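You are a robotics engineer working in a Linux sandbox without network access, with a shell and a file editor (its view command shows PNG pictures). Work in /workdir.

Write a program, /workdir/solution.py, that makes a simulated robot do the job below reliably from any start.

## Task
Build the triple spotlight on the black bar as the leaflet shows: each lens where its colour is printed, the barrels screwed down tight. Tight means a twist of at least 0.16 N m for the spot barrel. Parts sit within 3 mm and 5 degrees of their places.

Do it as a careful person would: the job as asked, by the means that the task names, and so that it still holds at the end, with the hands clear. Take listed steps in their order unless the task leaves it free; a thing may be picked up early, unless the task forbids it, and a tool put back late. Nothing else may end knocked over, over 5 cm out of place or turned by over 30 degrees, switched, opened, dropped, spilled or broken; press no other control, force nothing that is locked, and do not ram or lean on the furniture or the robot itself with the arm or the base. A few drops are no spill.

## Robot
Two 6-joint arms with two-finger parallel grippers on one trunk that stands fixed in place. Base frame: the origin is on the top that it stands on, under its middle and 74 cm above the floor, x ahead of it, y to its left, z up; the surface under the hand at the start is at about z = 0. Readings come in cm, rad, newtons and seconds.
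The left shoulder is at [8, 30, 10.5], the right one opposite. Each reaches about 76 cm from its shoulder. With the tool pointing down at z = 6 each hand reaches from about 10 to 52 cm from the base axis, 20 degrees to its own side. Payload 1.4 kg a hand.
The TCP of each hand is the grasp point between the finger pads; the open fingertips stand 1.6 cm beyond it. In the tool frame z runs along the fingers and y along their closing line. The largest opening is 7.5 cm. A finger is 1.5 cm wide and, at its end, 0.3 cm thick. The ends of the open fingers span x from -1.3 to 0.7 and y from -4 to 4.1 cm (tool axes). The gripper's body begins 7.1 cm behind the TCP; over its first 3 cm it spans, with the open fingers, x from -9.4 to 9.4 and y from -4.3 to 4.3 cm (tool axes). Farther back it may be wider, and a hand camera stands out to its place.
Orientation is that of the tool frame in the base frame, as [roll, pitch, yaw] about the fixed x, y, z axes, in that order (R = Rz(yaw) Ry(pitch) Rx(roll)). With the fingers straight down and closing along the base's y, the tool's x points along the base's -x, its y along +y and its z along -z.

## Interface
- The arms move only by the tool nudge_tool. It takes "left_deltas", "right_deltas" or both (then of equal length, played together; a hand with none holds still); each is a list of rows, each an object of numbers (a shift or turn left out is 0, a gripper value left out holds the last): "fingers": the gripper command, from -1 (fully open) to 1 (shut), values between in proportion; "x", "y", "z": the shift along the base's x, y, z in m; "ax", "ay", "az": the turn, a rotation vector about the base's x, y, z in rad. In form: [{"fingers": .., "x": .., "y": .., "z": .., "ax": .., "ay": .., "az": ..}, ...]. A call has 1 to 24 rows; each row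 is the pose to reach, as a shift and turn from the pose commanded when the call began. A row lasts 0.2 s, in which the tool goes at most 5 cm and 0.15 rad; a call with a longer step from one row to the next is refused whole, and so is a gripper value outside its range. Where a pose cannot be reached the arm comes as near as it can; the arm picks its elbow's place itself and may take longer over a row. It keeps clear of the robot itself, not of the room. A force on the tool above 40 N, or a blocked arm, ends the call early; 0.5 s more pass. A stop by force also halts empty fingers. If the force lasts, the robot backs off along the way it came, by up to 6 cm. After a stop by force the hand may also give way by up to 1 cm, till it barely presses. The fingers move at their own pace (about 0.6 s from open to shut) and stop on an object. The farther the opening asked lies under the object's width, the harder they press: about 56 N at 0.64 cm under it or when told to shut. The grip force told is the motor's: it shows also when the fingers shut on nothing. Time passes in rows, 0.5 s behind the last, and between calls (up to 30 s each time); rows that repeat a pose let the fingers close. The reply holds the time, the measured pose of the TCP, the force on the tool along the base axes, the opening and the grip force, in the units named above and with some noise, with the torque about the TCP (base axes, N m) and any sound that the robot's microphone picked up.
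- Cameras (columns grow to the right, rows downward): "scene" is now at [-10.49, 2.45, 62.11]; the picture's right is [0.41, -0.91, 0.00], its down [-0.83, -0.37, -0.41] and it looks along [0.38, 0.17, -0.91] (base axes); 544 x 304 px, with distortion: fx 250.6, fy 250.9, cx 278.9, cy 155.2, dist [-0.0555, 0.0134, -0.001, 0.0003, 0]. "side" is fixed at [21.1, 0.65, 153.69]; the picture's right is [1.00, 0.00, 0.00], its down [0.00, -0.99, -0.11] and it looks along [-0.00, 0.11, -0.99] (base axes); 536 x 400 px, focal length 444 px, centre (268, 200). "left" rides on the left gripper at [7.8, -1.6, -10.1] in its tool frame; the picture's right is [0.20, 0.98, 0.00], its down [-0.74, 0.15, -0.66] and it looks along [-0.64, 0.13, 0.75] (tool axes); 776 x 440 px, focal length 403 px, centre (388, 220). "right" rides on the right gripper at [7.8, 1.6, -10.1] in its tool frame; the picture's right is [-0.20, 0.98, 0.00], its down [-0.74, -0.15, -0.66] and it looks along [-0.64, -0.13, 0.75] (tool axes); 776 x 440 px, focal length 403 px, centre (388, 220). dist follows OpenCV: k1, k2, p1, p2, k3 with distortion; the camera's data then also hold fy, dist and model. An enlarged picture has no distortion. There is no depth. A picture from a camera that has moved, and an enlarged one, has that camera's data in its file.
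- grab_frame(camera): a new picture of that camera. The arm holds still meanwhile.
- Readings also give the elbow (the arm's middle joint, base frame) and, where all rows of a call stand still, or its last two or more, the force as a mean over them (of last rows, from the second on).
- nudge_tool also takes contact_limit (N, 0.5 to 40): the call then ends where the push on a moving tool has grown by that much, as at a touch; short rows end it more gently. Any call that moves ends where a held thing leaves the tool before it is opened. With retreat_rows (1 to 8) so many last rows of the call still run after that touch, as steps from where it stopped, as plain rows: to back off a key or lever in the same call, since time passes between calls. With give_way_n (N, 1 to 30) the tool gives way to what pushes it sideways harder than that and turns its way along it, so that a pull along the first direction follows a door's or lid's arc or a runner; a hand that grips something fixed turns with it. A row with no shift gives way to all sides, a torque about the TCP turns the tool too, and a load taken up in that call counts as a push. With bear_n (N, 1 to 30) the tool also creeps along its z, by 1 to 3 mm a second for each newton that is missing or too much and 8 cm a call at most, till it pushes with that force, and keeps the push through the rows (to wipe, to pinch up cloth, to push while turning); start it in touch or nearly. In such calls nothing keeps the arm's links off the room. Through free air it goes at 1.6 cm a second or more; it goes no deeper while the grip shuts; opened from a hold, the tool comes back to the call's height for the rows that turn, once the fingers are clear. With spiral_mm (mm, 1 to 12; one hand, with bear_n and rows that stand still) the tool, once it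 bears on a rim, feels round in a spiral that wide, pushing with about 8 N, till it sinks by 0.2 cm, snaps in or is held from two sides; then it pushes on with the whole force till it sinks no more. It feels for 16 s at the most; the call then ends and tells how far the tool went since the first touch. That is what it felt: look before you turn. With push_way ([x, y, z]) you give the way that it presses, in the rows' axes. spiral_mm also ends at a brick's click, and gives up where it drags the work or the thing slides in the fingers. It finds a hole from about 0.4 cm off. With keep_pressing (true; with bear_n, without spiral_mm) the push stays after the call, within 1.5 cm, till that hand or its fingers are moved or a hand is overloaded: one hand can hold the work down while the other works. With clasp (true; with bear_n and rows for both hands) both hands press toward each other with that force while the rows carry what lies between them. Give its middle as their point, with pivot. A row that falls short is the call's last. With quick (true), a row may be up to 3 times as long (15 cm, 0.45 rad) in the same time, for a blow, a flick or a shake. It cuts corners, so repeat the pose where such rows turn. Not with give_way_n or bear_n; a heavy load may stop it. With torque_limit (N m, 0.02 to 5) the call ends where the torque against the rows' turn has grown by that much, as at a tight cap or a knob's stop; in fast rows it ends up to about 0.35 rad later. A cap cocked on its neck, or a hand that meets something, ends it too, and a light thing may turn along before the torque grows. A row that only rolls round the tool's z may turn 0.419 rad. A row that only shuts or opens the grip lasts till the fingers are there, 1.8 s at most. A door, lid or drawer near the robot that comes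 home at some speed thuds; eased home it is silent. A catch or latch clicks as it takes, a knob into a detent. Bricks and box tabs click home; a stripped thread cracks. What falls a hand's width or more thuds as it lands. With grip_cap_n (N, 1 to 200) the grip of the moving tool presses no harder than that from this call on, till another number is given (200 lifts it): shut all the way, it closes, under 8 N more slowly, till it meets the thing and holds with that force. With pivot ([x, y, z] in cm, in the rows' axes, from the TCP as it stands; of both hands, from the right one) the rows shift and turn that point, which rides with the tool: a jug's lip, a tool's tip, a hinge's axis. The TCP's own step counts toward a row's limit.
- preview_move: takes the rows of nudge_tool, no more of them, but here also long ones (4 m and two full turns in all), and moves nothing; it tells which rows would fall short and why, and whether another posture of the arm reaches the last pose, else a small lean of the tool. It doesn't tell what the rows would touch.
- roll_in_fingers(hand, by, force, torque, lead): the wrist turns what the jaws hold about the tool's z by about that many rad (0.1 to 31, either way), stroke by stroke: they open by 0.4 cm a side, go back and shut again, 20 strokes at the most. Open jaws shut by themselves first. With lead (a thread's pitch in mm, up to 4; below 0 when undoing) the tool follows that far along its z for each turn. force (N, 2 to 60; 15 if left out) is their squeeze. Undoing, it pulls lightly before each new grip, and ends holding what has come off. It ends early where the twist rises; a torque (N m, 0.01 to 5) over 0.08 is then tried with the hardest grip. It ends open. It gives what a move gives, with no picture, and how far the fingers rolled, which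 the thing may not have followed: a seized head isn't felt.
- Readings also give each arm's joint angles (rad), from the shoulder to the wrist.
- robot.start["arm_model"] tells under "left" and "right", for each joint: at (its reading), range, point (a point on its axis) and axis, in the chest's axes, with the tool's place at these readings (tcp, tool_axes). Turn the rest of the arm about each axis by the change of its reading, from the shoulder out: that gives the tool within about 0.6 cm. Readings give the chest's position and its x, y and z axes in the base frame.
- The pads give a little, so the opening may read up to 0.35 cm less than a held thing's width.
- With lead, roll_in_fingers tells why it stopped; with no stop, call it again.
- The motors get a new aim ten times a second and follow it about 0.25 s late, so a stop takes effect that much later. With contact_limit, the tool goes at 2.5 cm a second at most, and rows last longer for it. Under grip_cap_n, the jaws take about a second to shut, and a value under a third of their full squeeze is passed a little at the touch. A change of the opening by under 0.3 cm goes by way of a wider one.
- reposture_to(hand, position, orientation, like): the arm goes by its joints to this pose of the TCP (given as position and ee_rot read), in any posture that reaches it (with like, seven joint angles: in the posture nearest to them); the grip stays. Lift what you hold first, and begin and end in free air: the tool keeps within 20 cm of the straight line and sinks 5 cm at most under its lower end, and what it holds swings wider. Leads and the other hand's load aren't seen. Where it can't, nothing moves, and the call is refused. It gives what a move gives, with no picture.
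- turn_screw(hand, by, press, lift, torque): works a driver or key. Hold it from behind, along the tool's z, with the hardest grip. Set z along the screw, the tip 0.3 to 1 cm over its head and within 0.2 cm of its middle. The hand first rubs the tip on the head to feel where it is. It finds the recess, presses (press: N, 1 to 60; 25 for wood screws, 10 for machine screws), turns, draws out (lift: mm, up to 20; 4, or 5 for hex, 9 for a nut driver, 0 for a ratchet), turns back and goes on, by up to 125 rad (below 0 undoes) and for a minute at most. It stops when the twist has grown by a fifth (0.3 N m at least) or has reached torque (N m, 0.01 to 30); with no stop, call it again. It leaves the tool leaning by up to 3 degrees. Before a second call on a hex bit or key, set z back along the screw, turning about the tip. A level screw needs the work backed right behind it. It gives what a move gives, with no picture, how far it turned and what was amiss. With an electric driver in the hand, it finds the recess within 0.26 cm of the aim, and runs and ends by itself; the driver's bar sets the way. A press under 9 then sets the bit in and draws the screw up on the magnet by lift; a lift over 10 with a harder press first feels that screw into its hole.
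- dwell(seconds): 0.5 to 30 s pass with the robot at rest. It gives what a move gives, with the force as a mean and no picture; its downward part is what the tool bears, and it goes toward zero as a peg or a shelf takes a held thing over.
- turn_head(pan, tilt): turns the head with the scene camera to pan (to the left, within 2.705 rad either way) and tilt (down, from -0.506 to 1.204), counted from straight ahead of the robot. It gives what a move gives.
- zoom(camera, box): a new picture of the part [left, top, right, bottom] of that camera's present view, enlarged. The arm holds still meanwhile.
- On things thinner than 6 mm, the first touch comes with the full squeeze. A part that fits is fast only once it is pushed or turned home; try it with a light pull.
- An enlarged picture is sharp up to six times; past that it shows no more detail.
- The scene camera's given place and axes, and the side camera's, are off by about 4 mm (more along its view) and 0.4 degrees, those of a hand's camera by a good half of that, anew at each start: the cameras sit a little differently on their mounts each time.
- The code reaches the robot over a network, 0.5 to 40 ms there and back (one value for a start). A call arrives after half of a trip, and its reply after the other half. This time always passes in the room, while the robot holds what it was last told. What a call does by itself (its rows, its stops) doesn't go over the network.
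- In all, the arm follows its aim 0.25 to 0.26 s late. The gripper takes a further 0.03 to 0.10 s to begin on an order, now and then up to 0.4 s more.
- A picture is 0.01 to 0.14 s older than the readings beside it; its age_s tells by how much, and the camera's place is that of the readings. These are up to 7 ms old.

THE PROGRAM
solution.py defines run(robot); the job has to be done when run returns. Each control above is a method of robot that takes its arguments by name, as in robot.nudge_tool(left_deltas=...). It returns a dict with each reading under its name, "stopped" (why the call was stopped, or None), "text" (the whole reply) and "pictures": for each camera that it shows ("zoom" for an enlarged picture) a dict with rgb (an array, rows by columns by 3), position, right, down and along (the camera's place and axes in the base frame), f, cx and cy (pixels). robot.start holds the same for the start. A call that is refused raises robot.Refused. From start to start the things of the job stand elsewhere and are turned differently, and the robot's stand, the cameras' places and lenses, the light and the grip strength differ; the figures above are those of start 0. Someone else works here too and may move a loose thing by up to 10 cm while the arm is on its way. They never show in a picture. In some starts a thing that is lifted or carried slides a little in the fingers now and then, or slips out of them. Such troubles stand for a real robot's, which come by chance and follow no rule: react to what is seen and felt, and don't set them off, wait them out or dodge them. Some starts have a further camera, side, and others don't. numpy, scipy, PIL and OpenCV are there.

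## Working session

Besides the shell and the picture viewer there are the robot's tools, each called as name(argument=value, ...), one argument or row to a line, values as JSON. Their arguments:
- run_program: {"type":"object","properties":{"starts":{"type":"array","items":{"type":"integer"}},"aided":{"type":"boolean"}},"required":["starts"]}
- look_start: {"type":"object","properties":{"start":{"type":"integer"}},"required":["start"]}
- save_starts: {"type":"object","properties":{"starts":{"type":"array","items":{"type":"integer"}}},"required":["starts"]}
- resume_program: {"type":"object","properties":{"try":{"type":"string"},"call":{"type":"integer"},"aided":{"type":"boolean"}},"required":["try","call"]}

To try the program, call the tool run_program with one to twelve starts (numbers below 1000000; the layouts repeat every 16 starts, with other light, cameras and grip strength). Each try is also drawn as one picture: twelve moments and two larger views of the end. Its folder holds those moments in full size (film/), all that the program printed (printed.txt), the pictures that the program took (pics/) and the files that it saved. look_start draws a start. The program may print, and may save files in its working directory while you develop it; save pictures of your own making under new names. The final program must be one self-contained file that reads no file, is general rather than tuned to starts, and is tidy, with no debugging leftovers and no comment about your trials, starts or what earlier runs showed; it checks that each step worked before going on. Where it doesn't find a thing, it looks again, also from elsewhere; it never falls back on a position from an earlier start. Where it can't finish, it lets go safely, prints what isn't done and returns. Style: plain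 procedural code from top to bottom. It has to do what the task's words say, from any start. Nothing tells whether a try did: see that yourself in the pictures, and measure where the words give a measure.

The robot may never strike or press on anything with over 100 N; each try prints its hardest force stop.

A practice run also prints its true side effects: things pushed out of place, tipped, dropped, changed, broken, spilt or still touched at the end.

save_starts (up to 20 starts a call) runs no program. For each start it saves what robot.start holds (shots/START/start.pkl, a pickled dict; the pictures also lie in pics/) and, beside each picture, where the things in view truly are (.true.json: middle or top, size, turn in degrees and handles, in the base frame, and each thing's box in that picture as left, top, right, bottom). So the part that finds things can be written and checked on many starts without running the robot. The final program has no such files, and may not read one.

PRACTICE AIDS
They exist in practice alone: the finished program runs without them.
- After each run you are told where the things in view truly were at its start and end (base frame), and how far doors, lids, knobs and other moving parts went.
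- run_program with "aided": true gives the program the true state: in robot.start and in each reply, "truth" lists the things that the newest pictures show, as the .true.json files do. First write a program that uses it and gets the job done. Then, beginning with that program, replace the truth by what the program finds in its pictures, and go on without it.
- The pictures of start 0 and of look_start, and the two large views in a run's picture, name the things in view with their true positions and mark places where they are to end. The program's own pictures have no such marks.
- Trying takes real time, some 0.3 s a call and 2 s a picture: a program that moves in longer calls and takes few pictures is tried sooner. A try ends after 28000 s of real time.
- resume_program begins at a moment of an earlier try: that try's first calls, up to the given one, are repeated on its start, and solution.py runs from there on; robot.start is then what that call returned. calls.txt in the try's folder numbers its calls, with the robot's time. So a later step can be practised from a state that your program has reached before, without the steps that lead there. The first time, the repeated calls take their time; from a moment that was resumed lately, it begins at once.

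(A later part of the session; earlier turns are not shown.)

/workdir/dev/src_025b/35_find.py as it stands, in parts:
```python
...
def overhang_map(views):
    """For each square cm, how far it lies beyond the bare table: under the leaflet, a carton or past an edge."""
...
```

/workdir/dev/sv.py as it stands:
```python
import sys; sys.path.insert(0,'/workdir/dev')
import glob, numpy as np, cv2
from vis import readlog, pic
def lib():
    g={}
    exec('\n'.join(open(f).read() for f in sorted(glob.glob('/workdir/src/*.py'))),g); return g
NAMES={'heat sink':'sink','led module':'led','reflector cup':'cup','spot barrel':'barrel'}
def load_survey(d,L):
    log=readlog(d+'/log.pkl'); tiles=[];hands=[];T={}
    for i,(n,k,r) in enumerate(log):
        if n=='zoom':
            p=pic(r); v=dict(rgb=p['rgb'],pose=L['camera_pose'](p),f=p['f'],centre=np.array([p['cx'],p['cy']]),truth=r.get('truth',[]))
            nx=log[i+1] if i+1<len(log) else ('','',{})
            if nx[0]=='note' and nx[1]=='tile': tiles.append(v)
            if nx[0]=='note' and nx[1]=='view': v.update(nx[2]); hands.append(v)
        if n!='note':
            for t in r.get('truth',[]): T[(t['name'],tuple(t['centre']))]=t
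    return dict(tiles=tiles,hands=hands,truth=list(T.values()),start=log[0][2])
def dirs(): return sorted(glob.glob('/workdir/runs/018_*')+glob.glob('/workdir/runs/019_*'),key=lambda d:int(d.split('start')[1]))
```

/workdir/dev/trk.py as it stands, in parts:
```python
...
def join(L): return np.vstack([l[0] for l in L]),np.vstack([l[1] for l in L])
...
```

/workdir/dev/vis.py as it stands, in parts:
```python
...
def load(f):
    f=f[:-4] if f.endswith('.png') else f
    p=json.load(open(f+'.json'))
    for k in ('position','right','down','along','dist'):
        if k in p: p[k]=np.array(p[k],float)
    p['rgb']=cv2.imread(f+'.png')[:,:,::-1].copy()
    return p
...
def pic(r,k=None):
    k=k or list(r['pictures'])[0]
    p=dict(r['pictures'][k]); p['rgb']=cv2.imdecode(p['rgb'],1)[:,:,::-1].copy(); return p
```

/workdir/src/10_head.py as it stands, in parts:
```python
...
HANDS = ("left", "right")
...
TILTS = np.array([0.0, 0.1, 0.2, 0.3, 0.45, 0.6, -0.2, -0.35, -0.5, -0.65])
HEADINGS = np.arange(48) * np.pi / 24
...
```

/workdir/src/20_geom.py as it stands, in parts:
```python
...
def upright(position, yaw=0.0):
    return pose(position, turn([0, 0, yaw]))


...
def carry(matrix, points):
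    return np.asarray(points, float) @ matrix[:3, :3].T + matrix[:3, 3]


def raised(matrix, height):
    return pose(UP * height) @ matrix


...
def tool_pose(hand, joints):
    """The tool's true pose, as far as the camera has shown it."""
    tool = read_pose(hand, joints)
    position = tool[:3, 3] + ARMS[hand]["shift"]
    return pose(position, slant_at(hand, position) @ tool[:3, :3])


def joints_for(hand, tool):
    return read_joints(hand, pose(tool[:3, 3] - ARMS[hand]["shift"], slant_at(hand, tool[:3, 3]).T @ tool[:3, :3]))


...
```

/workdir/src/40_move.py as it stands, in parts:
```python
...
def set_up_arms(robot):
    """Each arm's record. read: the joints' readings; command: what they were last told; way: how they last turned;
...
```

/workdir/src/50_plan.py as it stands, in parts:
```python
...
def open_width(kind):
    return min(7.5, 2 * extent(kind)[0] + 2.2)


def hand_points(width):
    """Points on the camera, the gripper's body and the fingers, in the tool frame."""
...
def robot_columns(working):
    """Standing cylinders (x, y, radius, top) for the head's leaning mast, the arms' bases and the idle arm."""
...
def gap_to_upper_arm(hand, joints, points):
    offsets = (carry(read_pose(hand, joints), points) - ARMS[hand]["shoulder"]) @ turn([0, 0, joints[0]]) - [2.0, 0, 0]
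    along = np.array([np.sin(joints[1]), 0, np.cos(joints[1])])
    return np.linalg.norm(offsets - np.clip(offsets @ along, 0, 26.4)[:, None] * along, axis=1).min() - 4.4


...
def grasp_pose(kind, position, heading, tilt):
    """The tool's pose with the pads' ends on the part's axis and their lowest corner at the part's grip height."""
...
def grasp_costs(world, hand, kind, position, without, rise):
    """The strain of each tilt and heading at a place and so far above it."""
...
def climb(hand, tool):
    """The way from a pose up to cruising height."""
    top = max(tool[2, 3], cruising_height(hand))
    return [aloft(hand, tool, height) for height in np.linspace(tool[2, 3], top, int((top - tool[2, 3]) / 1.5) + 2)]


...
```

```bash
cd /workdir; cat src/20_geom.py src/60_map.py; cat dev/mock.py
```

```text
# ---------------------------------------------------------------- geometry

def turn(vector):
    return cv2.Rodrigues(np.array(vector, float))[0]


def turn_vector(matrix):
    return Rotation.from_matrix(matrix[:3, :3]).as_rotvec()


def pose(position=(0, 0, 0), rotation=np.eye(3)):
    matrix = np.eye(4)
    matrix[:3, :3], matrix[:3, 3] = rotation, position
    return matrix


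def upright(position, yaw=0.0):
    return pose(position, turn([0, 0, yaw]))


def inverse(matrix):
    return np.linalg.inv(matrix)


def carry(matrix, points):
    return np.asarray(points, float) @ matrix[:3, :3].T + matrix[:3, 3]


def raised(matrix, height):
    return pose(UP * height) @ matrix


def about(point, rotation):
    return pose(point - rotation @ point, rotation)


def yaw_of(matrix):
    return np.arctan2(matrix[1, 0] - matrix[0, 1], matrix[0, 0] + matrix[1, 1])


def lean_of(matrix):
    return np.arccos(np.clip(matrix[2, 2], -1, 1))


def wrapped(angle, period=2 * np.pi):
    return (angle + period / 2) % period - period / 2


def unit(vectors):
    return vectors / np.maximum(np.linalg.norm(vectors, axis=-1, keepdims=True), 1e-9)


def read_pose(hand, joints):
    """Forward kinematics: the tool's pose as the robot reads it."""
    rotation = turn([0, 0, joints[0]])
    position = ARMS[hand]["shoulder"] + rotation @ [2.0, 0, 0]
    for angle, link in zip(joints[1:4], ([0, 0, 26.4], [-6.0, 0, 24.5], [0, 0, 7.4])):
        rotation = rotation @ turn([0, angle, 0])
        position = position + rotation @ link
    rotation = rotation @ turn([joints[4], 0, 0]) @ turn([0, 0, joints[5]])
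    return pose(position + rotation @ WRIST_TO_TCP, rotation)


def read_joints(hand, tool):
    """Inverse kinematics of a pose as read, elbow up; None where the arm is too short."""
    wrist = carry(tool, -WRIST_TO_TCP) - ARMS[hand]["shoulder"]
    swing = np.arctan2(wrist[1], wrist[0])
    local = turn([0, 0, -swing]) @ tool[:3, :3]
    pitch = np.arctan2(local[0, 2], local[2, 2]) % (2 * np.pi)
    out = np.hypot(wrist[0], wrist[1]) - 2.0 - 7.4 * np.sin(pitch)
    high = wrist[2] - 7.4 * np.cos(pitch)
    upper, fore = 26.4, np.hypot(6.0, 24.5)
    cosine = (out ** 2 + high ** 2 - upper ** 2 - fore ** 2) / (2 * upper * fore)
    if abs(cosine) > 0.99:
        return None
    bend = np.arccos(cosine)
    shoulder = np.arctan2(out, high) - np.arctan2(fore * np.sin(bend), upper + fore * cosine)
    elbow = bend + np.arctan2(6.0, 24.5)
    return np.array([swing, shoulder, elbow, pitch - shoulder - elbow,
                     -np.arcsin(np.clip(local[1, 2], -1, 1)), np.arctan2(local[1, 0], local[1, 1])])


def slant_at(hand, position):
    """The turn from the tool as read to the true tool; it swings round with the arm."""
    return turn(turn([0, 0, bearing(hand, position)]) @ ARMS[hand]["slant"])


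def tool_pose(hand, joints):
    """The tool's true pose, as far as the camera has shown it."""
    tool = read_pose(hand, joints)
    position = tool[:3, 3] + ARMS[hand]["shift"]
    return pose(position, slant_at(hand, position) @ tool[:3, :3])


def joints_for(hand, tool):
    return read_joints(hand, pose(tool[:3, 3] - ARMS[hand]["shift"], slant_at(hand, tool[:3, 3]).T @ tool[:3, :3]))


def upper_limits(joints):
    """The wrist comes to its stop at a lower reading as the arm stretches."""
    return HIGH - [0, 0, 0, 0.12 * max(0.0, 1.75 - joints[2]), 0, 0]


def joint_room(joints):
    """How far the joints are from the nearest end of their ranges."""
    return -1.0 if joints is None else min((joints - LOW).min(), (upper_limits(joints) - joints).min())


def tool_now(hand):
    return tool_pose(hand, ARMS[hand]["read"])


def square_under(hand):
    return tuple(4.0 * np.round(tool_now(hand)[:2, 3] / 4.0))


def expect_error(hand, place):
    """Takes the readings' error to be like those that the camera has shown near this place."""
    arm = ARMS[hand]
    if arm["errors"]:
        weights = (1 + ((np.array(list(arm["errors"])) - place[:2]) ** 2).sum(1) / 36) ** -2
        arm["shift"], arm["slant"] = np.average(list(arm["errors"].values()), axis=0, weights=weights)


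def pointing(heading, tilt=0.0):
    """Fingers down, their camera looking toward the heading, and leaning that way by the tilt."""
    return turn([0, 0, heading]) @ turn([0, -tilt, 0]) @ np.diag([-1.0, 1.0, -1.0])


def reach_of(hand, points):
    return np.linalg.norm((points - ARMS[hand]["shoulder"])[..., :2], axis=-1)


def bearing(hand, point):
    offset = point[:2] - ARMS[hand]["shoulder"][:2]
    return np.arctan2(offset[1], offset[0])


# ---------------------------------------------------------------- mapping the table

def alone(kind):
    return [(kind, np.eye(4))]


def assembly(world):
    """The bar and all that is fitted to it, as a rigid group."""
    return alone("bar") + [(kind, pose((SEATS[seat], 0, PARTS[kind]["seat"])))
                           for seat, stack in enumerate(world["stacks"]) for kind in stack]


def loads(hands):
    """The kinds and poses of the parts that these hands hold."""
    return [(ARMS[hand]["held"]["kind"], tool_now(hand) @ ARMS[hand]["held"]["pose"])
            for hand in hands if ARMS[hand]["held"]]


def sweep(robot, pans, dips):
    """Enlarged pictures from the head, side by side and one below the other."""
    lens, views = robot.start["pictures"]["scene"], []
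    for pan in pans:
        robot.turn_head(pan=pan, tilt=1.01)
        for dip in dips:
            middle = np.array([lens["cx"], lens["cy"] + lens["f"] * np.tan(dip)])
            views.append(enlarged(robot, "scene", middle, 0.22 * lens["f"]))
    return views


def head_view(robot, point, radius):
    """A picture from the head that shows so many cm around the point."""
    robot.turn_head(pan=float(np.arctan2(point[1], point[0] + 10)), tilt=1.01)
    whole = as_view(robot.grab_frame(camera="scene")["pictures"]["scene"])
    return enlarged(robot, "scene", project(whole, point), radius * pixels_per_cm(whole, point))


def read_colours(world, view, bar):
    warmth = printed_warmth(view, bar)
    if world["colours"] is None and warmth.max() > 0.4 and warmth.min() < -0.25 and abs(np.median(warmth)) < 0.2:
        world["colours"] = [("blue", "white", "amber")[rank] for rank in np.argsort(np.argsort(warmth))]


def find_bar(robot, world, guesses):
    """Brings the bar's pose up to date from the head; gives the picture and the pose that the bar has in it."""
    group = assembly(world)
    for bar in guesses:
        if world["bar"] is not None:
            bar = bar @ upright((0, 0, 0), np.pi * np.round(wrapped(yaw_of(world["bar"]) - yaw_of(bar)) / np.pi))
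        view = head_view(robot, carry(bar, (0, 0, 3)), 14)
        bar, merit = locate(view, group, bar, carry(bar, (0, 0, 3)), (1.0, 0.01, 0.04))
        if merit > CONFIRMED:
            world["bar"] = upright(bar[:3, 3] * [1, 1, 0], yaw_of(bar))
            return view, bar
    raise Setback("the bar was not found")


def loose_parts(world, view):
    """The parts in a picture that stand on the bare table, and are neither on the bar nor in a hand."""
    placed = [(kind, world["bar"] @ local) for kind, local in assembly(world)] + loads(HANDS)
    solids = [solid for kind, member in placed for solid in solids_of(kind, member)]
    things = []
    for thing in spot_parts(view):
        top = carry(thing["pose"], [(0, 0, PARTS[thing["kind"]]["face"][1])])
        if overhang(world, top)[0] < 1.5 and not hidden(top, view["pose"][:3, 3], solids, 0.0)[0]:
            things.append(dict(thing, pose=search_yaw(view, thing["kind"], thing["pose"]), relays=0))
    return things


def parts_near(world, view, place, radius):
    """The loose parts round a place that a hand's picture shows beyond doubt."""
    things = [thing for thing in loose_parts(world, view) if np.linalg.norm(thing["pose"][:2, 3] - place[:2]) < radius]
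    return [thing for thing in things if fit_part(view, thing["kind"], thing["pose"], ABOVE, np.pi / 2)[1] > CERTAIN]


def label(thing):
    return thing["kind"], thing["colour"]


def label_at(world, seat, kind):
    return kind, world["colours"][seat] if kind == "lens" else None


def shortfall(world):
    """For each sort of part, how many more are still to be fitted than are known to be on the table or in a hand."""
    counts = Counter(label_at(world, seat, kind)
                     for seat, stack in enumerate(world["stacks"]) for kind in ORDER[len(stack):])
    counts.subtract(map(label, world["loose"] + [arm["held"] for arm in ARMS.values() if arm["held"]]))
    return counts


def missing(world):
    return +shortfall(world)


def add_unknown(world, things):
    """Adds those things to the map that are not in it yet."""
    for thing in things:
        if all(distance(thing, known) > (5.5 if label(known) == label(thing) else 3.5) for known in world["loose"]):
            world["loose"].append(thing)


def strike_off_strays(world, view, bar):
    """Corrects the record of a seat whose uppermost part has come off."""
    for seat, stack in enumerate(world["stacks"]):
        if stack and not shows_on_seat(view, bar, seat, stack[-1], 0.25):
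            left_over = shortfall(world)[label_at(world, seat, stack[-1])] < 0
            if left_over or len(stack) > 1 and shows_on_seat(view, bar, seat, stack[-2], 0.0):
                stack.pop()
                world["turned"][seat], world["tight"][seat] = 0.0, False


def find_on_seats(world, view, bar):
    """A missing part may have been dropped onto its seat. A barrel stays there; others are to be fitted anew."""
    for seat, stack in enumerate(world["stacks"]):
        for kind, colour in [label_at(world, seat, kind) for kind in ORDER[len(stack):][:1]]:
            if (kind, colour) in missing(world) and shows_on_seat(view, bar, seat, kind, 0.75):
                placed = upright(seat_position(world, kind, seat), yaw_of(bar))
                if kind == "barrel":
                    stack.append(kind)
                else:
                    world["loose"].append(dict(kind=kind, colour=colour, pose=placed, relays=0))


def vantage(robot, world, hand, tool):
    """A pose beside the given one from which the camera sees most of the bar past the fingers and their load."""
    held, view = ARMS[hand]["held"], as_view(robot.start["pictures"][hand])
    points, columns, options = hand_points(7.5), columns_of(world, hand), []
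    for back, side in itertools.product((0, 2.5, 5), (0, -5, 5)):
        option = pose(tool[:3, :3] @ (back, side, 0) * [1, 1, 0]) @ tool
        view.update(pose=option @ ARMS[hand]["mount"], tool=option, width=ARMS[hand]["width"])
        load = [(held["kind"], option @ held["pose"])] if held else []
        edges = visible_edges(view, assembly(world), world["bar"], load)
        seen = in_frame(view, project(view, edges[:, :3]), 50).sum()
        options.append((min(strain(world, hand, [option], points, columns), 9) - 2 * np.log(seen + 1), option))
    return min(options, key=lambda option: option[0])[1]


def look_for_colours(robot, world):
    for hand, turned in itertools.product(HANDS, (-np.pi / 2, np.pi / 2)):
        tool = pose(carry(world["bar"], (0, 0, 18)), pointing(yaw_of(world["bar"]) + turned))
        if world["colours"] is None and joint_room(joints_for(hand, raised(tool, -8))) > 0.1:
            make_way(robot, world, hand)
            travel(robot, world, hand, vantage(robot, world, hand, tool))
            view = hand_view(robot, hand)
            if sight_bar(world, hand, view, 1, FAR, assembly(world)):
                read_colours(world, view, world["bar"])
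    if world["colours"] is None:
        raise Setback("the colours on the bar could not be read")


def survey(robot, world):
    """Maps the table from the head. A part that does not show is taken from the last map, or sought by hand."""
    views = sweep(robot, np.linspace(-1.2, 1.2, 5) + 0.2 * np.sin(2.0 * world["setbacks"]), (-0.29, 0.0, 0.29))
    world["overhang"] = overhang_map(world["first views"] + views)
    bar_view, bar = find_bar(robot, world, [bar for bar in (spot_bar(views), world["bar"]) if bar is not None])
    earlier = world["loose"] or distinct([thing for view in world["first views"] for thing in loose_parts(world, view)])
    world["loose"] = distinct([thing for view in views for thing in loose_parts(world, view)])
    read_colours(world, bar_view, bar)
    look_for_colours(robot, world)
    strike_off_strays(world, bar_view, bar)
    for thing in earlier:
        if label(thing) in missing(world):
            add_unknown(world, [thing])
    find_on_seats(world, bar_view, bar)
    for lookout, hand in itertools.product(LOOKOUTS, HANDS):
        if missing(world) and not ARMS[hand]["held"]:
            make_way(robot, world, hand)
            travel(robot, world, hand, around_shoulder(hand, *lookout))
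            add_unknown(world, parts_near(world, hand_view(robot, hand), tool_now(hand)[:3, 3], 35))


"""mock.py seed layouts...: runs the program on a kinematic stand-in and checks the paths."""
import os; os.environ['OMP_NUM_THREADS']=os.environ['OPENBLAS_NUM_THREADS']='1'
from sv import *
import pickle,time,multiprocessing as mp
np.set_printoptions(precision=1,suppress=True,linewidth=200); cv2.setNumThreads(1)
D=pickle.load(open('/tmp/surveys.pkl','rb'))
def one(a):
    seed,s=a; L=lib(); globals().update(L); S=D[s]; rng=np.random.default_rng(seed*100+s); t0=time.time(); out=[]; W={}; worst={}
    class R:
        start=dict(S['start'],pictures={k:pic(S['start'],k) for k in S['start']['pictures']})
        class Refused(Exception): pass
    def note(k,v,what):
        if v<worst.get(k,(99,))[0]: worst[k]=(v,what)
    def send(robot,h,commands,**o):
        A=ARMS[h]; f=sys._getframe(1); names=[]
        while f and len(names)<4: names.append(f.f_code.co_name); f=f.f_back
        what='%s %s %s'%(h[0],W.get('move',''),'<'.join(n for n in names if n not in('follow','run','one','glide')))
        for c in commands:
            d=c-A['read']; j=np.where(d>LAG_RISING,c-LAG_RISING,np.where(d<-LAG_FALLING,c+LAG_FALLING,A['read'])); A['read']=j
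            if 'w' not in W or not W['w']['loose']: continue
            w=W['w']; pts=hand_points(A['width']); T=tool_pose(h,j); P=carry(T,pts)
            note('arm',gap_to_upper_arm(h,j,pts),what); note('body',clearances(P,np.array(robot_columns(h))).min(),what)
            note('room',10*joint_room(j),what)
            e=A['shoulder']+turn([0,0,j[0]])@[2+26.4*np.sin(j[1]),0,0]
            note('rack',np.hypot(max(0,e[0]+1),max(0,43-abs(e[1]))),what)
            if 'travel' in names or 'withdraw' in names:
                C=columns_of(w,h)[len(robot_columns(h)):]
                if T[2,3]>5.5+7*(abs(clearances(T[None,:3,3]*[1,1,0],C)[0])<1 ): note('things',clearances(P,C).min(),what)
                if A['held'] and T[2,3]>8: note('load',clearances(carry(T@A['held']['pose'],circle(extent(A['held']['kind'])[0],0)[:,:3]),C).min(),what)
            for t in S['truth']:
                if 'carton' in t['name']: note('carton',(np.abs(carry(inverse(upright(t['centre'],np.radians(t['yaw']))),P))-np.array(t['size'])/2).max(1).min(),what)
        A['command']=commands[-1]; A['width']=A['held']['width'] if A['held'] else 3.75*(1-A['fingers']); W['calls']=W.get('calls',0)+1
        W['rows']=W.get('rows',0)+len(commands)
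        if names[0]=='sink_by':
            floor=W.get('floor')
            if A['held'] and floor is not None:
                z=(tool_now(h)@A['held']['pose'])[2,3]
                if z<floor: A['read']=nearest_joints(h,raised(tool_now(h),floor-z))
        return dict(stopped=None,text='')
    def survey(robot,w):
        W['w']=w
        if w['bar'] is not None: return
        w.update(overhang=overhang_map(S['tiles']),colours=['amber','white','blue'])
        for t in S['truth']:
            P=upright([*t['centre'][:2]+rng.normal(size=2)*0.4,0],np.radians(t.get('yaw',0)))
            if t['name']=='ceiling bar': w['bar']=P
            elif (t['name'] in NAMES or t['name'].endswith('lens')) and t['centre'][:2]!=[43.8,-28.0]: w['loose'].append(dict(kind=NAMES.get(t['name'],'lens'),colour=t['name'].split()[0] if t['name'].endswith('lens') else None,pose=P,relays=0))
        for h in HANDS: ARMS[h]['errors']={(0,0):(rng.normal(size=3)*0.4,rng.normal(size=3)*[0.03,0.06,0.03])}; expect_error(h,np.zeros(3))
    def grip(robot,h,kind,f=0): ARMS[h]['width']=2*extent(kind)[0]; return True
    def measure(robot,w,h,seat,doubt=0):
        H=ARMS[h]['held']; W['floor']=PARTS[H['kind']]['seat']+0.5*(H['kind']=='barrel'); return inverse(seat_pose(w,H['kind'],seat,H['end_yaw']))@tool_now(h)@H['pose']
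    ap=approach
    def approach_(robot,w,m):
        W['move']='%s(%.0f,%.0f)t%g'%(m['thing']['kind'],*m['thing']['pose'][:2,3],m['tilt']); W['floor']=0
        out.append('%s%s%.1f'%(m['hand'][0],'' if m['spot'] is None else '>',m['cost'])); return ap(robot,w,m)
    def stroke(robot,h,grasps,snug):
        follow(robot,h,[nearest_joints(h,g) for g in grasps+grasps[::-1]]); W['move']='screw'
        return 1.0 if max(t for t,k in zip(W['w']['turned'],W['w']['tight']) if not k)>14 else 0
    L.update(send=send,survey=survey,grip=grip,measure=measure,approach=approach_,stroke=stroke,sweep=lambda *a:[],calibrate_mount=lambda *a:True,hand_view=lambda *a:{},
             whereabouts=lambda w,v,t:[t['pose']],sight_part=lambda *a:True,parts_near=lambda *a:[],inspect=lambda r,w,h,s,t:w['stacks'][s].append(t['kind']),
             strike_off_strays=lambda *a:0,find_bar=lambda *a:(0,0),print=lambda x:out.append('['+x+' @'+W.get('move','')+']') if 'built' not in x else 0)
    run(R)
    lim=dict(arm=0.6,body=0.6,room=0.1,rack=7.5,things=1.0,load=1.0,carton=1.5)
    return '%d %.0fs rows %d %s\n'%(s,time.time()-t0,W['rows'],' '.join(out))+''.join('      %s %.1f %s\n'%(k,*v) for k,v in worst.items() if v[0]<lim[k])
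if __name__=='__main__':
    with mp.Pool(2) as p:
        for r in p.imap(one,[(int(sys.argv[1]),int(a)) for a in sys.argv[2:] or D]): print(r,end='',flush=True)
```

```bash
cd /workdir; pkill -f dev/replay.py; sleep 1; pkill -f dev/replay.py; cd dev; (nohup python3 mock.py 2 27 31 23 29 26 20 24 25 28 30 17 19 21 > /tmp/mock2.txt 2>&1 &); sleep 5; cat /workdir/dev/trace.py | head -80; ls /workdir/runs | tail -14
```

```text
# ---- dev tracing
import time as _time, traceback as _tb
np.set_printoptions(precision=2, suppress=True, linewidth=200)
_T = dict(f=open('trace.txt', 'w'), robot=None, depth=0, n=0, view=None, items=[], tag='', t0=_time.time(), simt=0)
def _log(*a): print('%4d' % (_T['robot']._n if _T['robot'] else 0), ' ' * _T['depth'], *a, file=_T['f'], flush=True)
def _pv(T): return np.r_[T[:3, 3] * 10, np.degrees(turn_vector(T))].round(1)
def _bias(h): return np.r_[np.degrees(ARMS[h]['slant']), ARMS[h]['shift'] * 10].round(1)
def _flush():
    if _T['view'] is not None:
        im = _T['view']['rgb'][:, :, ::-1].copy()
        for key, (px, c) in _T['items'].items():
            col = (0, 255, 0) if key == 'bar' else (0, 0, 255)
            for q in px: cv2.circle(im, (int(q[0] * 16 - 8), int(q[1] * 16 - 8)), 18, col, -1, cv2.LINE_AA, 4)
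        cv2.putText(im, ' '.join('%s %.2f' % (k, c) for k, (p, c) in _T['items'].items()), (3, 34), 0, .6, (0, 255, 255), 2)
        cv2.imwrite('o%04d.jpg' % _T['vn'], im, [cv2.IMWRITE_JPEG_QUALITY, 85])
    _T['view'] = None
def _note(view, key, group, P, c, blockers):
    if _T['view'] is not view: _flush(); _T.update(view=view, items={}, vn=_T['robot']._n)
    if key not in _T['items'] or c > _T['items'][key][1]:
        _T['items'][key] = (project(view, visible_edges(view, group, P, blockers)[:, :3]), c)
    _T.setdefault('confs', []).append('%s %.2f' % (key, c))
_loc0 = locate
def locate(view, group, placed, centre, doubt, blockers=()):
    P, c = _loc0(view, group, placed, centre, doubt, blockers)
    if not _T.get('inpart'): _note(view, group[0][0], group, P, c, blockers)
    return P, c
_fp0 = fit_part
def fit_part(view, kind, *a, **k):
    _T['inpart'] = True; r = _fp0(view, kind, *a, **k); _T['inpart'] = False
    _note(view, kind, alone(kind), r[0], r[1], ()); return r
_fn0 = find_near
def find_near(view, *a):
    r = _fn0(view, *a); _T['part'] = (view, inverse(view['pose']) @ r[0]); return r
def _confs():
    s = ','.join(_T.get('confs', [])); _T['confs'] = []; return '[' + s + ']'
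def _wrap(name, before=None, after=None):
    fn = globals()[name]
    def w(*a, **k):
        pre = before(*a, **k) if before else None
        if isinstance(pre, str): _log(name, pre)
        _T['depth'] += 1
        try: r = fn(*a, **k)
        except Setback as e:
            _log('!!', name, e, _confs()); _flush(); raise
        finally: _T['depth'] -= 1
        if after: _log(name, *after(r, pre, *a, **k))
        return r
    globals()[name] = w
def _said(r): return [l for l in r['text'].split('\n') if l and not l.startswith(('left_', 'right_', 'left j', 'right j', 'chest', 'head', 'time', 'Picture', 'picture'))]
_send0 = send
def send(robot, hand, commands, **o):
    r = _send0(robot, hand, commands, **o); _T['simt'] = r['time']
    s = _said(r)
    if r['stopped'] or s or 'torque_limit' in o: _log('send', hand, o, 'F', r[hand + '_force'], 'M', r[hand + '_wrist_torque'], r['stopped'] or '', s or '')
    return r
_wrap('survey', lambda *a: '', lambda r, p, robot, w: (_confs(), w['colours'], _pv(w['bar']), [(t['kind'], *t['pose'][:2, 3].round().astype(int).tolist()) for t in w['loose']], dict(missing(w)), [len(s) for s in w['stacks']]))
_wrap('calibrate_mount', None, lambda r, p, robot, h: (h, r, _confs()))
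_wrap('approach', lambda robot, w, m: '%s %s at %s seat %d spot %s cost %.1f tilt %g head %.2f->%.2f  t=%.0f real=%.0f' % (m['hand'], label(m['thing']), m['thing']['pose'][:2, 3].round(1), m['seat'], m['spot'], m['cost'], m['tilt'], m['heading'], m['end_heading'], _T['simt'], _time.time() - _T['t0']), lambda r, *a: (r,))
_wrap('sight_part', lambda robot, h, t, *a: t['pose'].copy(), lambda r, p, robot, h, t, *a: (r, _confs(), 'change', _pv(inverse(p) @ t['pose']), 'bias', _bias(h)))
_wrap('grip', None, lambda r, p, robot, h, *k: (r, ARMS[h]['width']))
_wrap('measure', lambda robot, w, h, *a: (w['bar'].copy(), ARMS[h]['held']['pose'].copy()), lambda r, p, robot, w, h, *a: (_confs(), 'rel', _pv(r), 'inhand', _pv(inverse(p[1]) @ ARMS[h]['held']['pose']), 'bias', _bias(h)))
_wrap('inspect', None, lambda r, p, robot, w, h, seat, t: (_confs(), _pv(inverse(seat_pose(w, t['kind'], seat, t['end_yaw'])) @ _T['part'][0]['pose'] @ _T['part'][1]), 'bias', _bias(h)))
_wrap('sink_by', lambda robot, h, d, **k: tool_now(h)[2, 3], lambda r, p, robot, h, d, **k: ('%.2f went %.2f' % (d, p - tool_now(h)[2, 3]), 'F', r[h + '_force']))
for _n in ('pick_up', 'mount', 'set_down', 'screw_down', 'withdraw'): _wrap(_n, lambda *a: '')
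_wrap('vantage', None, lambda r, p, robot, w, h, t: (_pv(inverse(t) @ r)[:3],))
_wrap('plan_strokes', None, lambda r, *a: (r[0], r[1], len(r[2])))
_wrap('stroke', None, lambda r, p, robot, h, g, snug: (snug, r, [(t['yaw'], t['centre'][2]) for t in robot._last.get('truth', []) if t['name'] == 'spot barrel' and t['centre'][2] > 4]))
_run0 = run
def run(robot):
    robot = _Log(robot); _T['robot'] = robot
    try: _run0(robot)
    except Exception: _log(_tb.format_exc()); raise
    finally: _flush(); _log('end t=%.0f real=%.0f' % (_T['simt'], _time.time() - _T['t0']))
024_start77
024_start78
025_start79
025_start80
025_start81
025_start82
025_start83
025_start84
025_start85
025_start86
025_start87
025_start90
025_start91
025_start93
```

```bash
cd /workdir; for s in 91; do grep -n -i "Looking again\|Not done\|built\|hands could" runs/025_start$s/printed.txt | head -30; done; tail -30 runs/025_start91/printed.txt | cut -c1-220
```

```text
1:Looking again, as a place is out of the left arm's reach.
2:Looking again, as a place is out of the right arm's reach.
3:Looking again, as a place is out of the right arm's reach.
4:Looking again, as a place is out of the right arm's reach.
5:Looking again, as a place is out of the right arm's reach.
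6:Looking again, as a place is out of the right arm's reach.
7:Looking again, as a place is out of the right arm's reach.
8:Looking again, as a place is out of the right arm's reach.
9:Not done: lens at seat 3, barrel at seat 1, barrel at seat 2, barrel at seat 3, tightening at seat 1, tightening at seat 2, tightening at seat 3
Looking again, as a place is out of the left arm's reach.
Looking again, as a place is out of the right arm's reach.
Looking again, as a place is out of the right arm's reach.
Looking again, as a place is out of the right arm's reach.
Looking again, as a place is out of the right arm's reach.
Looking again, as a place is out of the right arm's reach.
Looking again, as a place is out of the right arm's reach.
Looking again, as a place is out of the right arm's reach.
Not done: lens at seat 3, barrel at seat 1, barrel at seat 2, barrel at seat 3, tightening at seat 1, tightening at seat 2, tightening at seat 3
```

```bash
cd /workdir; ls runs/025_start91 | head -20; grep -n "approach\|!!" runs/025_start91/trace.txt | cut -c1-200 | tail -40
```

```text
calls.txt
film
film.png
log.pkl
o0008.jpg
o0010.jpg
o0039.jpg
o0042.jpg
o0044.jpg
o0046.jpg
o0051.jpg
o0053.jpg
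o0055.jpg
o0057.jpg
o0059.jpg
o0061.jpg
o0063.jpg
o0065.jpg
o0068.jpg
o0075.jpg
52: 116  approach True
58: 122   !! mount a place is out of the left arm's reach []
68: 162  approach left ('sink', None) at [25.8 33.9] seat 2 spot None cost 0.1 tilt 0 head 0.26->-0.13  t=263 real=552
70: 165  approach True
87: 192  approach left ('led', None) at [24.6 43.6] seat 2 spot None cost 0.2 tilt 0 head 0.13->5.89  t=314 real=658
89: 196  approach False
90: 196  approach left ('led', None) at [28.1 24.5] seat 2 spot None cost 0.1 tilt 0 head 6.02->12.30  t=324 real=676
92: 199  approach True
107: 223  approach right ('led', None) at [10.9 12.5] seat 0 spot None cost 0.9 tilt 0 head 5.76->8.38  t=375 real=779
109: 229  approach False
110: 229  approach right ('led', None) at [12.6  9.8] seat 0 spot None cost 0.3 tilt 0.1 head 1.05->0.52  t=394 real=812
112: 232  approach True
125: 252  approach left ('led', None) at [25.2 43.3] seat 1 spot None cost 1.4 tilt -0.2 head 5.76->9.42  t=441 real=905
127: 257  approach True
145: 286  approach left ('cup', None) at [22.7 17.5] seat 2 spot None cost 0.1 tilt 0 head 5.63->6.41  t=507 real=1031
147: 290  approach True
162: 314  approach right ('cup', None) at [9.9 4.7] seat 0 spot None cost 0.5 tilt 0 head 1.31->6.81  t=561 real=1136
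164: 320  approach False
165: 320  approach right ('cup', None) at [11.9  1.7] seat 0 spot None cost 1.0 tilt 0 head 1.44->6.81  t=577 real=1163
167: 323  approach True
179: 341  approach left ('cup', None) at [31.1 12.5] seat 1 spot None cost 1.3 tilt -0.2 head 4.97->7.20  t=614 real=1233
181: 346  approach True
196: 371  approach right ('lens', 'white') at [ 25.6 -52.4] seat 1 spot None cost 0.3 tilt 0.1 head 5.50->6.94  t=672 real=1344
198: 376  approach True
213: 401  approach right ('lens', 'blue') at [ 36.2 -15.2] seat 0 spot None cost 0.5 tilt 0 head 1.83->6.68  t=730 real=1457
215: 404  approach True
230: 428  approach right ('lens', 'amber') at [  0.8 -19.3] seat 2 spot None cost 10.7 tilt -0.5 head 2.49->3.01  t=780 real=1556
231: 428   !! approach a place is out of the right arm's reach []
235: 456  approach right ('lens', 'amber') at [  0.8 -19.2] seat 2 spot None cost 10.3 tilt -0.5 head 2.49->3.01  t=792 real=1604
236: 456   !! approach a place is out of the right arm's reach []
240: 483  approach right ('lens', 'amber') at [  0.8 -19.3] seat 2 spot None cost 8.4 tilt -0.5 head 2.49->3.01  t=813 real=1656
241: 483   !! approach a place is out of the right arm's reach []
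245: 510  approach right ('lens', 'amber') at [  0.8 -19.3] seat 2 spot None cost 8.4 tilt -0.5 head 2.49->3.01  t=834 real=1697
246: 510   !! approach a place is out of the right arm's reach []
250: 537  approach right ('lens', 'amber') at [  0.8 -19.2] seat 2 spot None cost 10.5 tilt -0.5 head 2.49->3.01  t=855 real=1744
251: 537   !! approach a place is out of the right arm's reach []
255: 564  approach right ('lens', 'amber') at [  0.8 -19.3] seat 2 spot None cost 8.4 tilt -0.5 head 2.49->3.01  t=876 real=1787
256: 564   !! approach a place is out of the right arm's reach []
260: 591  approach right ('lens', 'amber') at [  0.8 -19.2] seat 2 spot None cost 8.4 tilt -0.5 head 2.49->3.01  t=897 real=1829
261: 591   !! approach a place is out of the right arm's reach []
```

View /workdir/runs/025_start91/film.png

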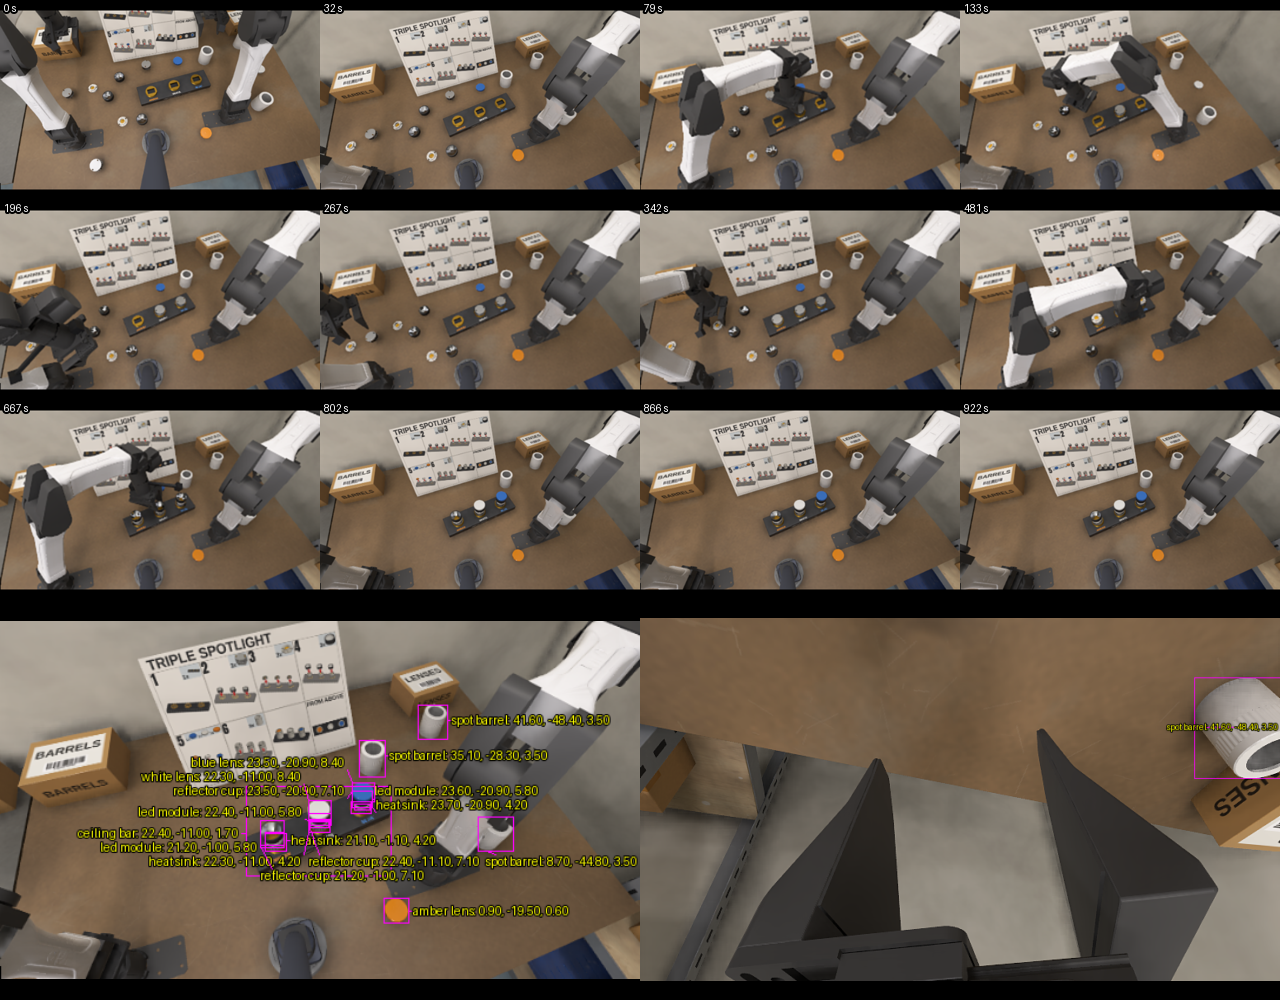

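```bash
cd /workdir; ls runs | tr '\n' ' ' | cut -c1-1500; echo; for d in runs/*_start{11,27,43,59,75}; do [ -f $d/trace.txt ] && echo $d && grep -n "approach .*amber\|!!" $d/trace.txt | cut -c1-200 | head -8; done; cat /tmp/mock2.txt
```

```text
002_start9 003_start9 004_start9 005_start9 006_start4 006_start9 007_start9 008_start0 008_start25 008_start9 009_start0 009_start9 010_start9 011_start9 012_start9 013_start9 014_start9 015_start9 016_start9 017_start0 017_start1 017_start2 017_start3 018_start16 018_start17 018_start18 018_start19 018_start20 018_start21 018_start22 018_start23 018_start24 018_start25 018_start26 018_start27 019_start28 019_start29 019_start30 019_start31 020_start32 021_start33 021_start37 021_start38 021_start39 021_start40 021_start42 022_start49 022_start50 022_start51 022_start52 022_start53 022_start54 022_start57 022_start58 022_start59 022_start61 022_start62 022_start63 023_start49 023_start50 023_start51 023_start52 023_start53 023_start54 024_start64 024_start66 024_start68 024_start70 024_start71 024_start72 024_start73 024_start74 024_start75 024_start76 024_start77 024_start78 025_start79 025_start80 025_start81 025_start82 025_start83 025_start84 025_start85 025_start86 025_start87 025_start90 025_start91 025_start93 

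runs/022_start59
128: 238   !! pick_up a cup was lost from sight []
271: 492   !! mount a lens does not sit as it should []
298: 566  approach right ('lens', 'amber') at [  0.5 -19.3] seat 2 spot None cost 0.2 tilt 0 head 1.05->5.89  t=888 real=1426
300: 569   !! approach a lens is no longer where it was []
304: 598  approach right ('lens', 'amber') at [  0.5 -19.3] seat 2 spot None cost 0.4 tilt 0 head 1.05->1.18  t=909 real=1467
306: 602   !! approach a lens is no longer where it was []
310: 631  approach right ('lens', 'amber') at [  0.6 -19.7] seat 2 spot None cost 0.5 tilt 0 head 1.05->7.20  t=944 real=1525
312: 635   !! approach a lens is no longer where it was []
runs/024_start75
33:  82   !! pick_up a sink was lost from sight []
75: 185   !! mount a sink would not go into its seat []
103: 252   !! approach a sink is no longer where it was []
110: 285   !! approach a sink is no longer where it was []
117: 318   !! approach a sink is no longer where it was []
124: 351   !! approach a sink is no longer where it was []
132: 384   !! approach a sink is no longer where it was []
140: 417   !! approach a sink is no longer where it was []
```

```bash
cd /workdir/dev; cat > t11.py <<'EOF'
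import os; os.environ['OMP_NUM_THREADS']=os.environ['OPENBLAS_NUM_THREADS']='1'
from sv import *
import pickle
np.set_printoptions(precision=1,suppress=True,linewidth=250)
D=pickle.load(open('/tmp/surveys.pkl','rb')); S=D[27]; L=lib(); globals().update(L)
class R: start=dict(S['start'],pictures={k:pic(S['start'],k) for k in S['start']['pictures']})
set_up_arms(R)
w=dict(overhang=overhang_map(S['tiles']),colours=['amber','white','blue'],loose=[],bar=None,stacks=[['sink','led','cup']]*3)
for t in S['truth']:
    P=upright([*t['centre'][:2],0],np.radians(t.get('yaw',0)))
    if t['name']=='ceiling bar': w['bar']=P
    elif 'barrel' in t['name'] and 'spot' in t['name']: w['loose'].append(dict(kind='barrel',colour=None,pose=P,relays=0))
pos=np.array([0.9,-19.5,0])
for h in HANDS:
    C=grasp_costs(w,h,'lens',pos,None,2.5)
    print(h)
    for t,row in zip(TILTS,C): print('%5.2f'%t,' '.join('%.2f:%.1f'%(HEADINGS[j],c) for j,c in enumerate(row) if c<30))
h='right'; pts=hand_points(open_width('lens')); cols=np.array(robot_columns(h))
for tilt,head in ((0,0.65),(0,1.05),(0,3.67),(-0.2,1.05),(-0.35,2.49),(-0.5,2.49),(-0.65,2.49)):
    T=grasp_pose('lens',pos,head,tilt); print('tilt',tilt,'head',head)
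    j=joints_for(h,T)
    if j is None: continue
    js=[j]+climb(h,raised(T,2.5))
    for j in js[:2]+js[2::2]:
        P=carry(tool_pose(h,j),pts)
        G=np.maximum(np.hypot(P[:,:1]-cols[:,0],P[:,1:2]-cols[:,1])-cols[:,2],P[:,2:]-cols[:,3]); i,k=np.unravel_index(G.argmin(),G.shape)
        print('   ',tool_pose(h,j)[:3,3],np.round(j,2).tolist(),'arm %.1f body %.1f'%(gap_to_upper_arm(h,j,pts),G.min()),pts[i],cols[k])
EOF
python3 t11.py; cat /tmp/mock2.txt
```

```text
left
 0.00 
 0.10 
 0.20 
 0.30 
 0.45 
 0.60 5.50:12.9
-0.20 
-0.35 
-0.50 
-0.65 2.49:13.1 2.62:20.2
right
 0.00 
 0.10 
 0.20 
 0.30 
 0.45 
 0.60 
-0.20 
-0.35 
-0.50 2.49:13.1 2.62:16.7
-0.65 2.49:12.7 2.62:19.6
tilt 0 head 0.65
    [  0.9 -19.5   2.2] [1.69, -0.51, 2.61, 1.04, -0.0, 1.04] arm 1.1 body -3.3 [ 0.6 -3.9 -0.6] [  5.5 -23.8   6.1   6.4]
    [  0.9 -19.5   4.7] [1.69, -0.54, 2.53, 1.15, 0.0, 1.04] arm 0.1 body -3.2 [-0.5 -3.3  1.5] [  5.5 -23.8   6.1   6.4]
    [  0.9 -19.5   6.1] [1.69, -0.55, 2.47, 1.22, 0.0, 1.04] arm -0.1 body -1.8 [ 0.6 -3.3  1.5] [  5.5 -23.8   6.1   6.4]
    [  0.9 -19.5   8.9] [1.69, -0.56, 2.37, 1.33, 0.0, 1.04] arm 0.7 body -0.4 [ 0.6 -3.8  0.1] [  6.  -30.    8.2   9.6]
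    [  0.9 -19.5  11.7] [1.69, -0.55, 2.25, 1.44, 0.0, 1.04] arm 1.7 body 0.6 [ 0.6 -3.3  1.5] [  6.  -30.    8.2   9.6]
    [  0.  -17.5  14.6] [1.7, -0.53, 2.13, 1.46, -0.03, 1.05] arm 4.4 body 3.2 [ 0.6 -3.6  1.5] [  6.  -30.    8.2   9.6]
tilt 0 head 1.05
    [  0.9 -19.5   2.2] [1.77, -0.44, 2.58, 1.0, -0.0, 0.72] arm 0.8 body -3.6 [ 0.6 -3.9 -0.6] [  5.5 -23.8   6.1   6.4]
    [  0.9 -19.5   4.7] [1.77, -0.47, 2.49, 1.12, 0.0, 0.72] arm 1.1 body -3.2 [ 0.6 -3.6  1.5] [  5.5 -23.8   6.1   6.4]
    [  0.9 -19.5   6.1] [1.77, -0.49, 2.44, 1.18, 0.0, 0.72] arm 1.0 body -1.8 [ 0.6 -3.3  1.5] [  5.5 -23.8   6.1   6.4]
    [  0.9 -19.5   8.9] [1.77, -0.5, 2.34, 1.3, -0.0, 0.72] arm 1.5 body 0.1 [ 0.6 -3.9 -0.6] [  6.  -30.    8.2   9.6]
    [  0.9 -19.5  11.7] [1.77, -0.49, 2.23, 1.41, 0.0, 0.72] arm 2.1 body 0.6 [ 0.6 -3.3  1.5] [  6.  -30.    8.2   9.6]
    [  0.3 -18.2  14.5] [1.78, -0.48, 2.1, 1.46, -0.01, 0.73] arm 4.0 body 3.3 [ 0.6 -3.6  1.5] [  6.  -30.    8.2   9.6]
tilt 0 head 3.67
    [  0.9 -19.5   2.2] [2.4, -0.57, 2.64, 1.07, -0.0, -1.27] arm 0.8 body -3.6 [ 0.6  3.9 -0.6] [  5.5 -23.8   6.1   6.4]
    [  0.9 -19.5   4.7] [2.4, -0.59, 2.55, 1.19, -0.0, -1.27] arm -0.3 body -3.2 [0.6 3.6 1.5] [  5.5 -23.8   6.1   6.4]
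    [  0.9 -19.5   6.1] [2.4, -0.6, 2.5, 1.25, -0.0, -1.27] arm -0.3 body -1.8 [0.6 3.3 1.5] [  5.5 -23.8   6.1   6.4]
    [  0.9 -19.5   8.9] [2.4, -0.61, 2.39, 1.36, 0.0, -1.27] arm 0.9 body -0.2 [0.6 3.8 0.1] [  6.  -30.    8.2   9.6]
    [  0.8 -19.3  11.7] [2.39, -0.6, 2.27, 1.46, 0.0, -1.28] arm 2.2 body 0.6 [0.6 3.6 1.5] [  6.  -30.    8.2   9.6]
    [ -0.3 -17.2  14.6] [2.37, -0.58, 2.15, 1.46, 0.04, -1.3] arm 5.1 body 3.2 [0.6 3.6 1.5] [  6.  -30.    8.2   9.6]
tilt -0.2 head 1.05
    [  1.  -19.3   2.3] [1.64, -0.23, 2.5, 1.04, -0.11, 0.58] arm 1.1 body -3.6 [ 0.6 -3.8  0.1] [  5.5 -23.8   6.1   6.4]
    [  1.  -19.3   4.8] [1.64, -0.28, 2.43, 1.16, -0.11, 0.58] arm 1.5 body -3.0 [ 0.3 -3.3  1.5] [  5.5 -23.8   6.1   6.4]
    [  1.  -19.3   6.2] [1.64, -0.3, 2.38, 1.22, -0.11, 0.58] arm 1.7 body -1.8 [-0.5 -3.3  1.5] [  5.5 -23.8   6.1   6.4]
    [  1.  -19.3   8.9] [1.64, -0.32, 2.29, 1.34, -0.11, 0.58] arm 2.1 body 0.3 [ 0.6 -3.6  1.5] [  6.  -30.    8.2   9.6]
    [  1.  -19.3  11.7] [1.64, -0.33, 2.18, 1.46, -0.11, 0.58] arm 2.1 body 0.7 [ 0.3 -3.3  1.5] [  6.  -30.    8.2   9.6]
    [ -0.3 -16.5  14.5] [1.66, -0.33, 2.05, 1.46, -0.16, 0.6] arm 4.9 body 2.0 [-8.5  6.3 -6.5] [-2.5  0.   4.  20. ]
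tilt -0.35 head 2.49
    [  0.6 -19.3   2.3] [2.24, 0.02, 2.36, 1.1, 0.08, -0.23] arm -1.2 body 0.1 [0.6 3.3 1.5] [  5.5 -23.8   6.1   6.4]
    [  0.6 -19.3   4.8] [2.24, -0.04, 2.3, 1.22, 0.08, -0.23] arm -1.0 body 0.1 [0.6 3.3 1.5] [  5.5 -23.8   6.1   6.4]
    [  0.6 -19.3   6.2] [2.24, -0.06, 2.26, 1.28, 0.08, -0.23] arm -0.8 body 0.1 [0.6 3.3 1.5] [  5.5 -23.8   6.1   6.4]
    [  0.6 -19.3   8.9] [2.24, -0.1, 2.18, 1.4, 0.08, -0.23] arm -0.3 body 1.0 [-0.5  3.3  1.5] [  5.5 -23.8   6.1   6.4]
    [ -0.3 -17.4  11.7] [2.23, -0.12, 2.05, 1.46, 0.1, -0.24] arm 1.3 body 1.1 [-10.5  -4.3 -14.5] [-7.5  0.   5.  40. ]
    [ -2.1 -13.9  14.5] [2.22, -0.12, 1.89, 1.46, 0.14, -0.24] arm 3.8 body -1.0 [-8.5 -6.3 -6.5] [-6.5  0.   4.8 36. ]
tilt -0.5 head 2.49
    [  0.5 -19.2   2.3] [2.26, 0.18, 2.28, 1.17, 0.11, -0.2] arm -0.1 body 0.1 [0.6 3.3 1.5] [  5.5 -23.8   6.1   6.4]
    [  0.5 -19.2   4.8] [2.26, 0.12, 2.23, 1.28, 0.11, -0.2] arm -0.2 body 0.1 [0.6 3.3 1.5] [  5.5 -23.8   6.1   6.4]
    [  0.5 -19.2   6.2] [2.26, 0.09, 2.2, 1.34, 0.11, -0.2] arm -0.2 body 0.1 [0.6 3.3 1.5] [  5.5 -23.8   6.1   6.4]
    [  0.5 -19.2   8.9] [2.26, 0.05, 2.12, 1.46, 0.11, -0.2] arm 0.1 body 1.0 [-0.5  3.3  1.5] [  5.5 -23.8   6.1   6.4]
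    [ -1.7 -14.9  11.6] [2.25, 0.01, 1.95, 1.46, 0.16, -0.2] arm 2.8 body -0.8 [-8.5 -6.3 -6.5] [-6.5  0.   4.8 36. ]
    [ -3.5 -11.4  14.5] [2.24, 0.0, 1.79, 1.46, 0.19, -0.2] arm 5.2 body -3.7 [-8.5 -6.3 -6.5] [-7.5  0.   5.  40. ]
tilt -0.65 head 2.49
    [  0.3 -19.1   2.2] [2.28, 0.34, 2.2, 1.25, 0.13, -0.17] arm 0.8 body 0.1 [0.6 3.3 1.5] [  5.5 -23.8   6.1   6.4]
    [  0.3 -19.1   4.7] [2.28, 0.28, 2.16, 1.35, 0.13, -0.17] arm 0.5 body 0.1 [0.6 3.3 1.5] [  5.5 -23.8   6.1   6.4]
    [  0.3 -19.1   6.1] [2.28, 0.24, 2.13, 1.41, 0.13, -0.17] arm 0.4 body 0.1 [0.6 3.3 1.5] [  5.5 -23.8   6.1   6.4]
    [ -1.  -16.6   8.6] [2.27, 0.17, 2.01, 1.46, 0.16, -0.16] arm 1.8 body 0.2 [-10.5  -4.3 -12. ] [-7.5  0.   5.  40. ]
    [ -3.3 -12.1  11.4] [2.26, 0.13, 1.83, 1.46, 0.21, -0.15] arm 4.5 body -3.6 [-8.5 -6.3 -6.5] [-7.5  0.   5.  40. ]
    [-5.3 -8.3 14.4] [2.25, 0.13, 1.66, 1.45, 0.25, -0.16] arm 6.8 body -4.9 [-6.2 -6.1 -6. ] [-7.5  0.   5.  40. ]
```

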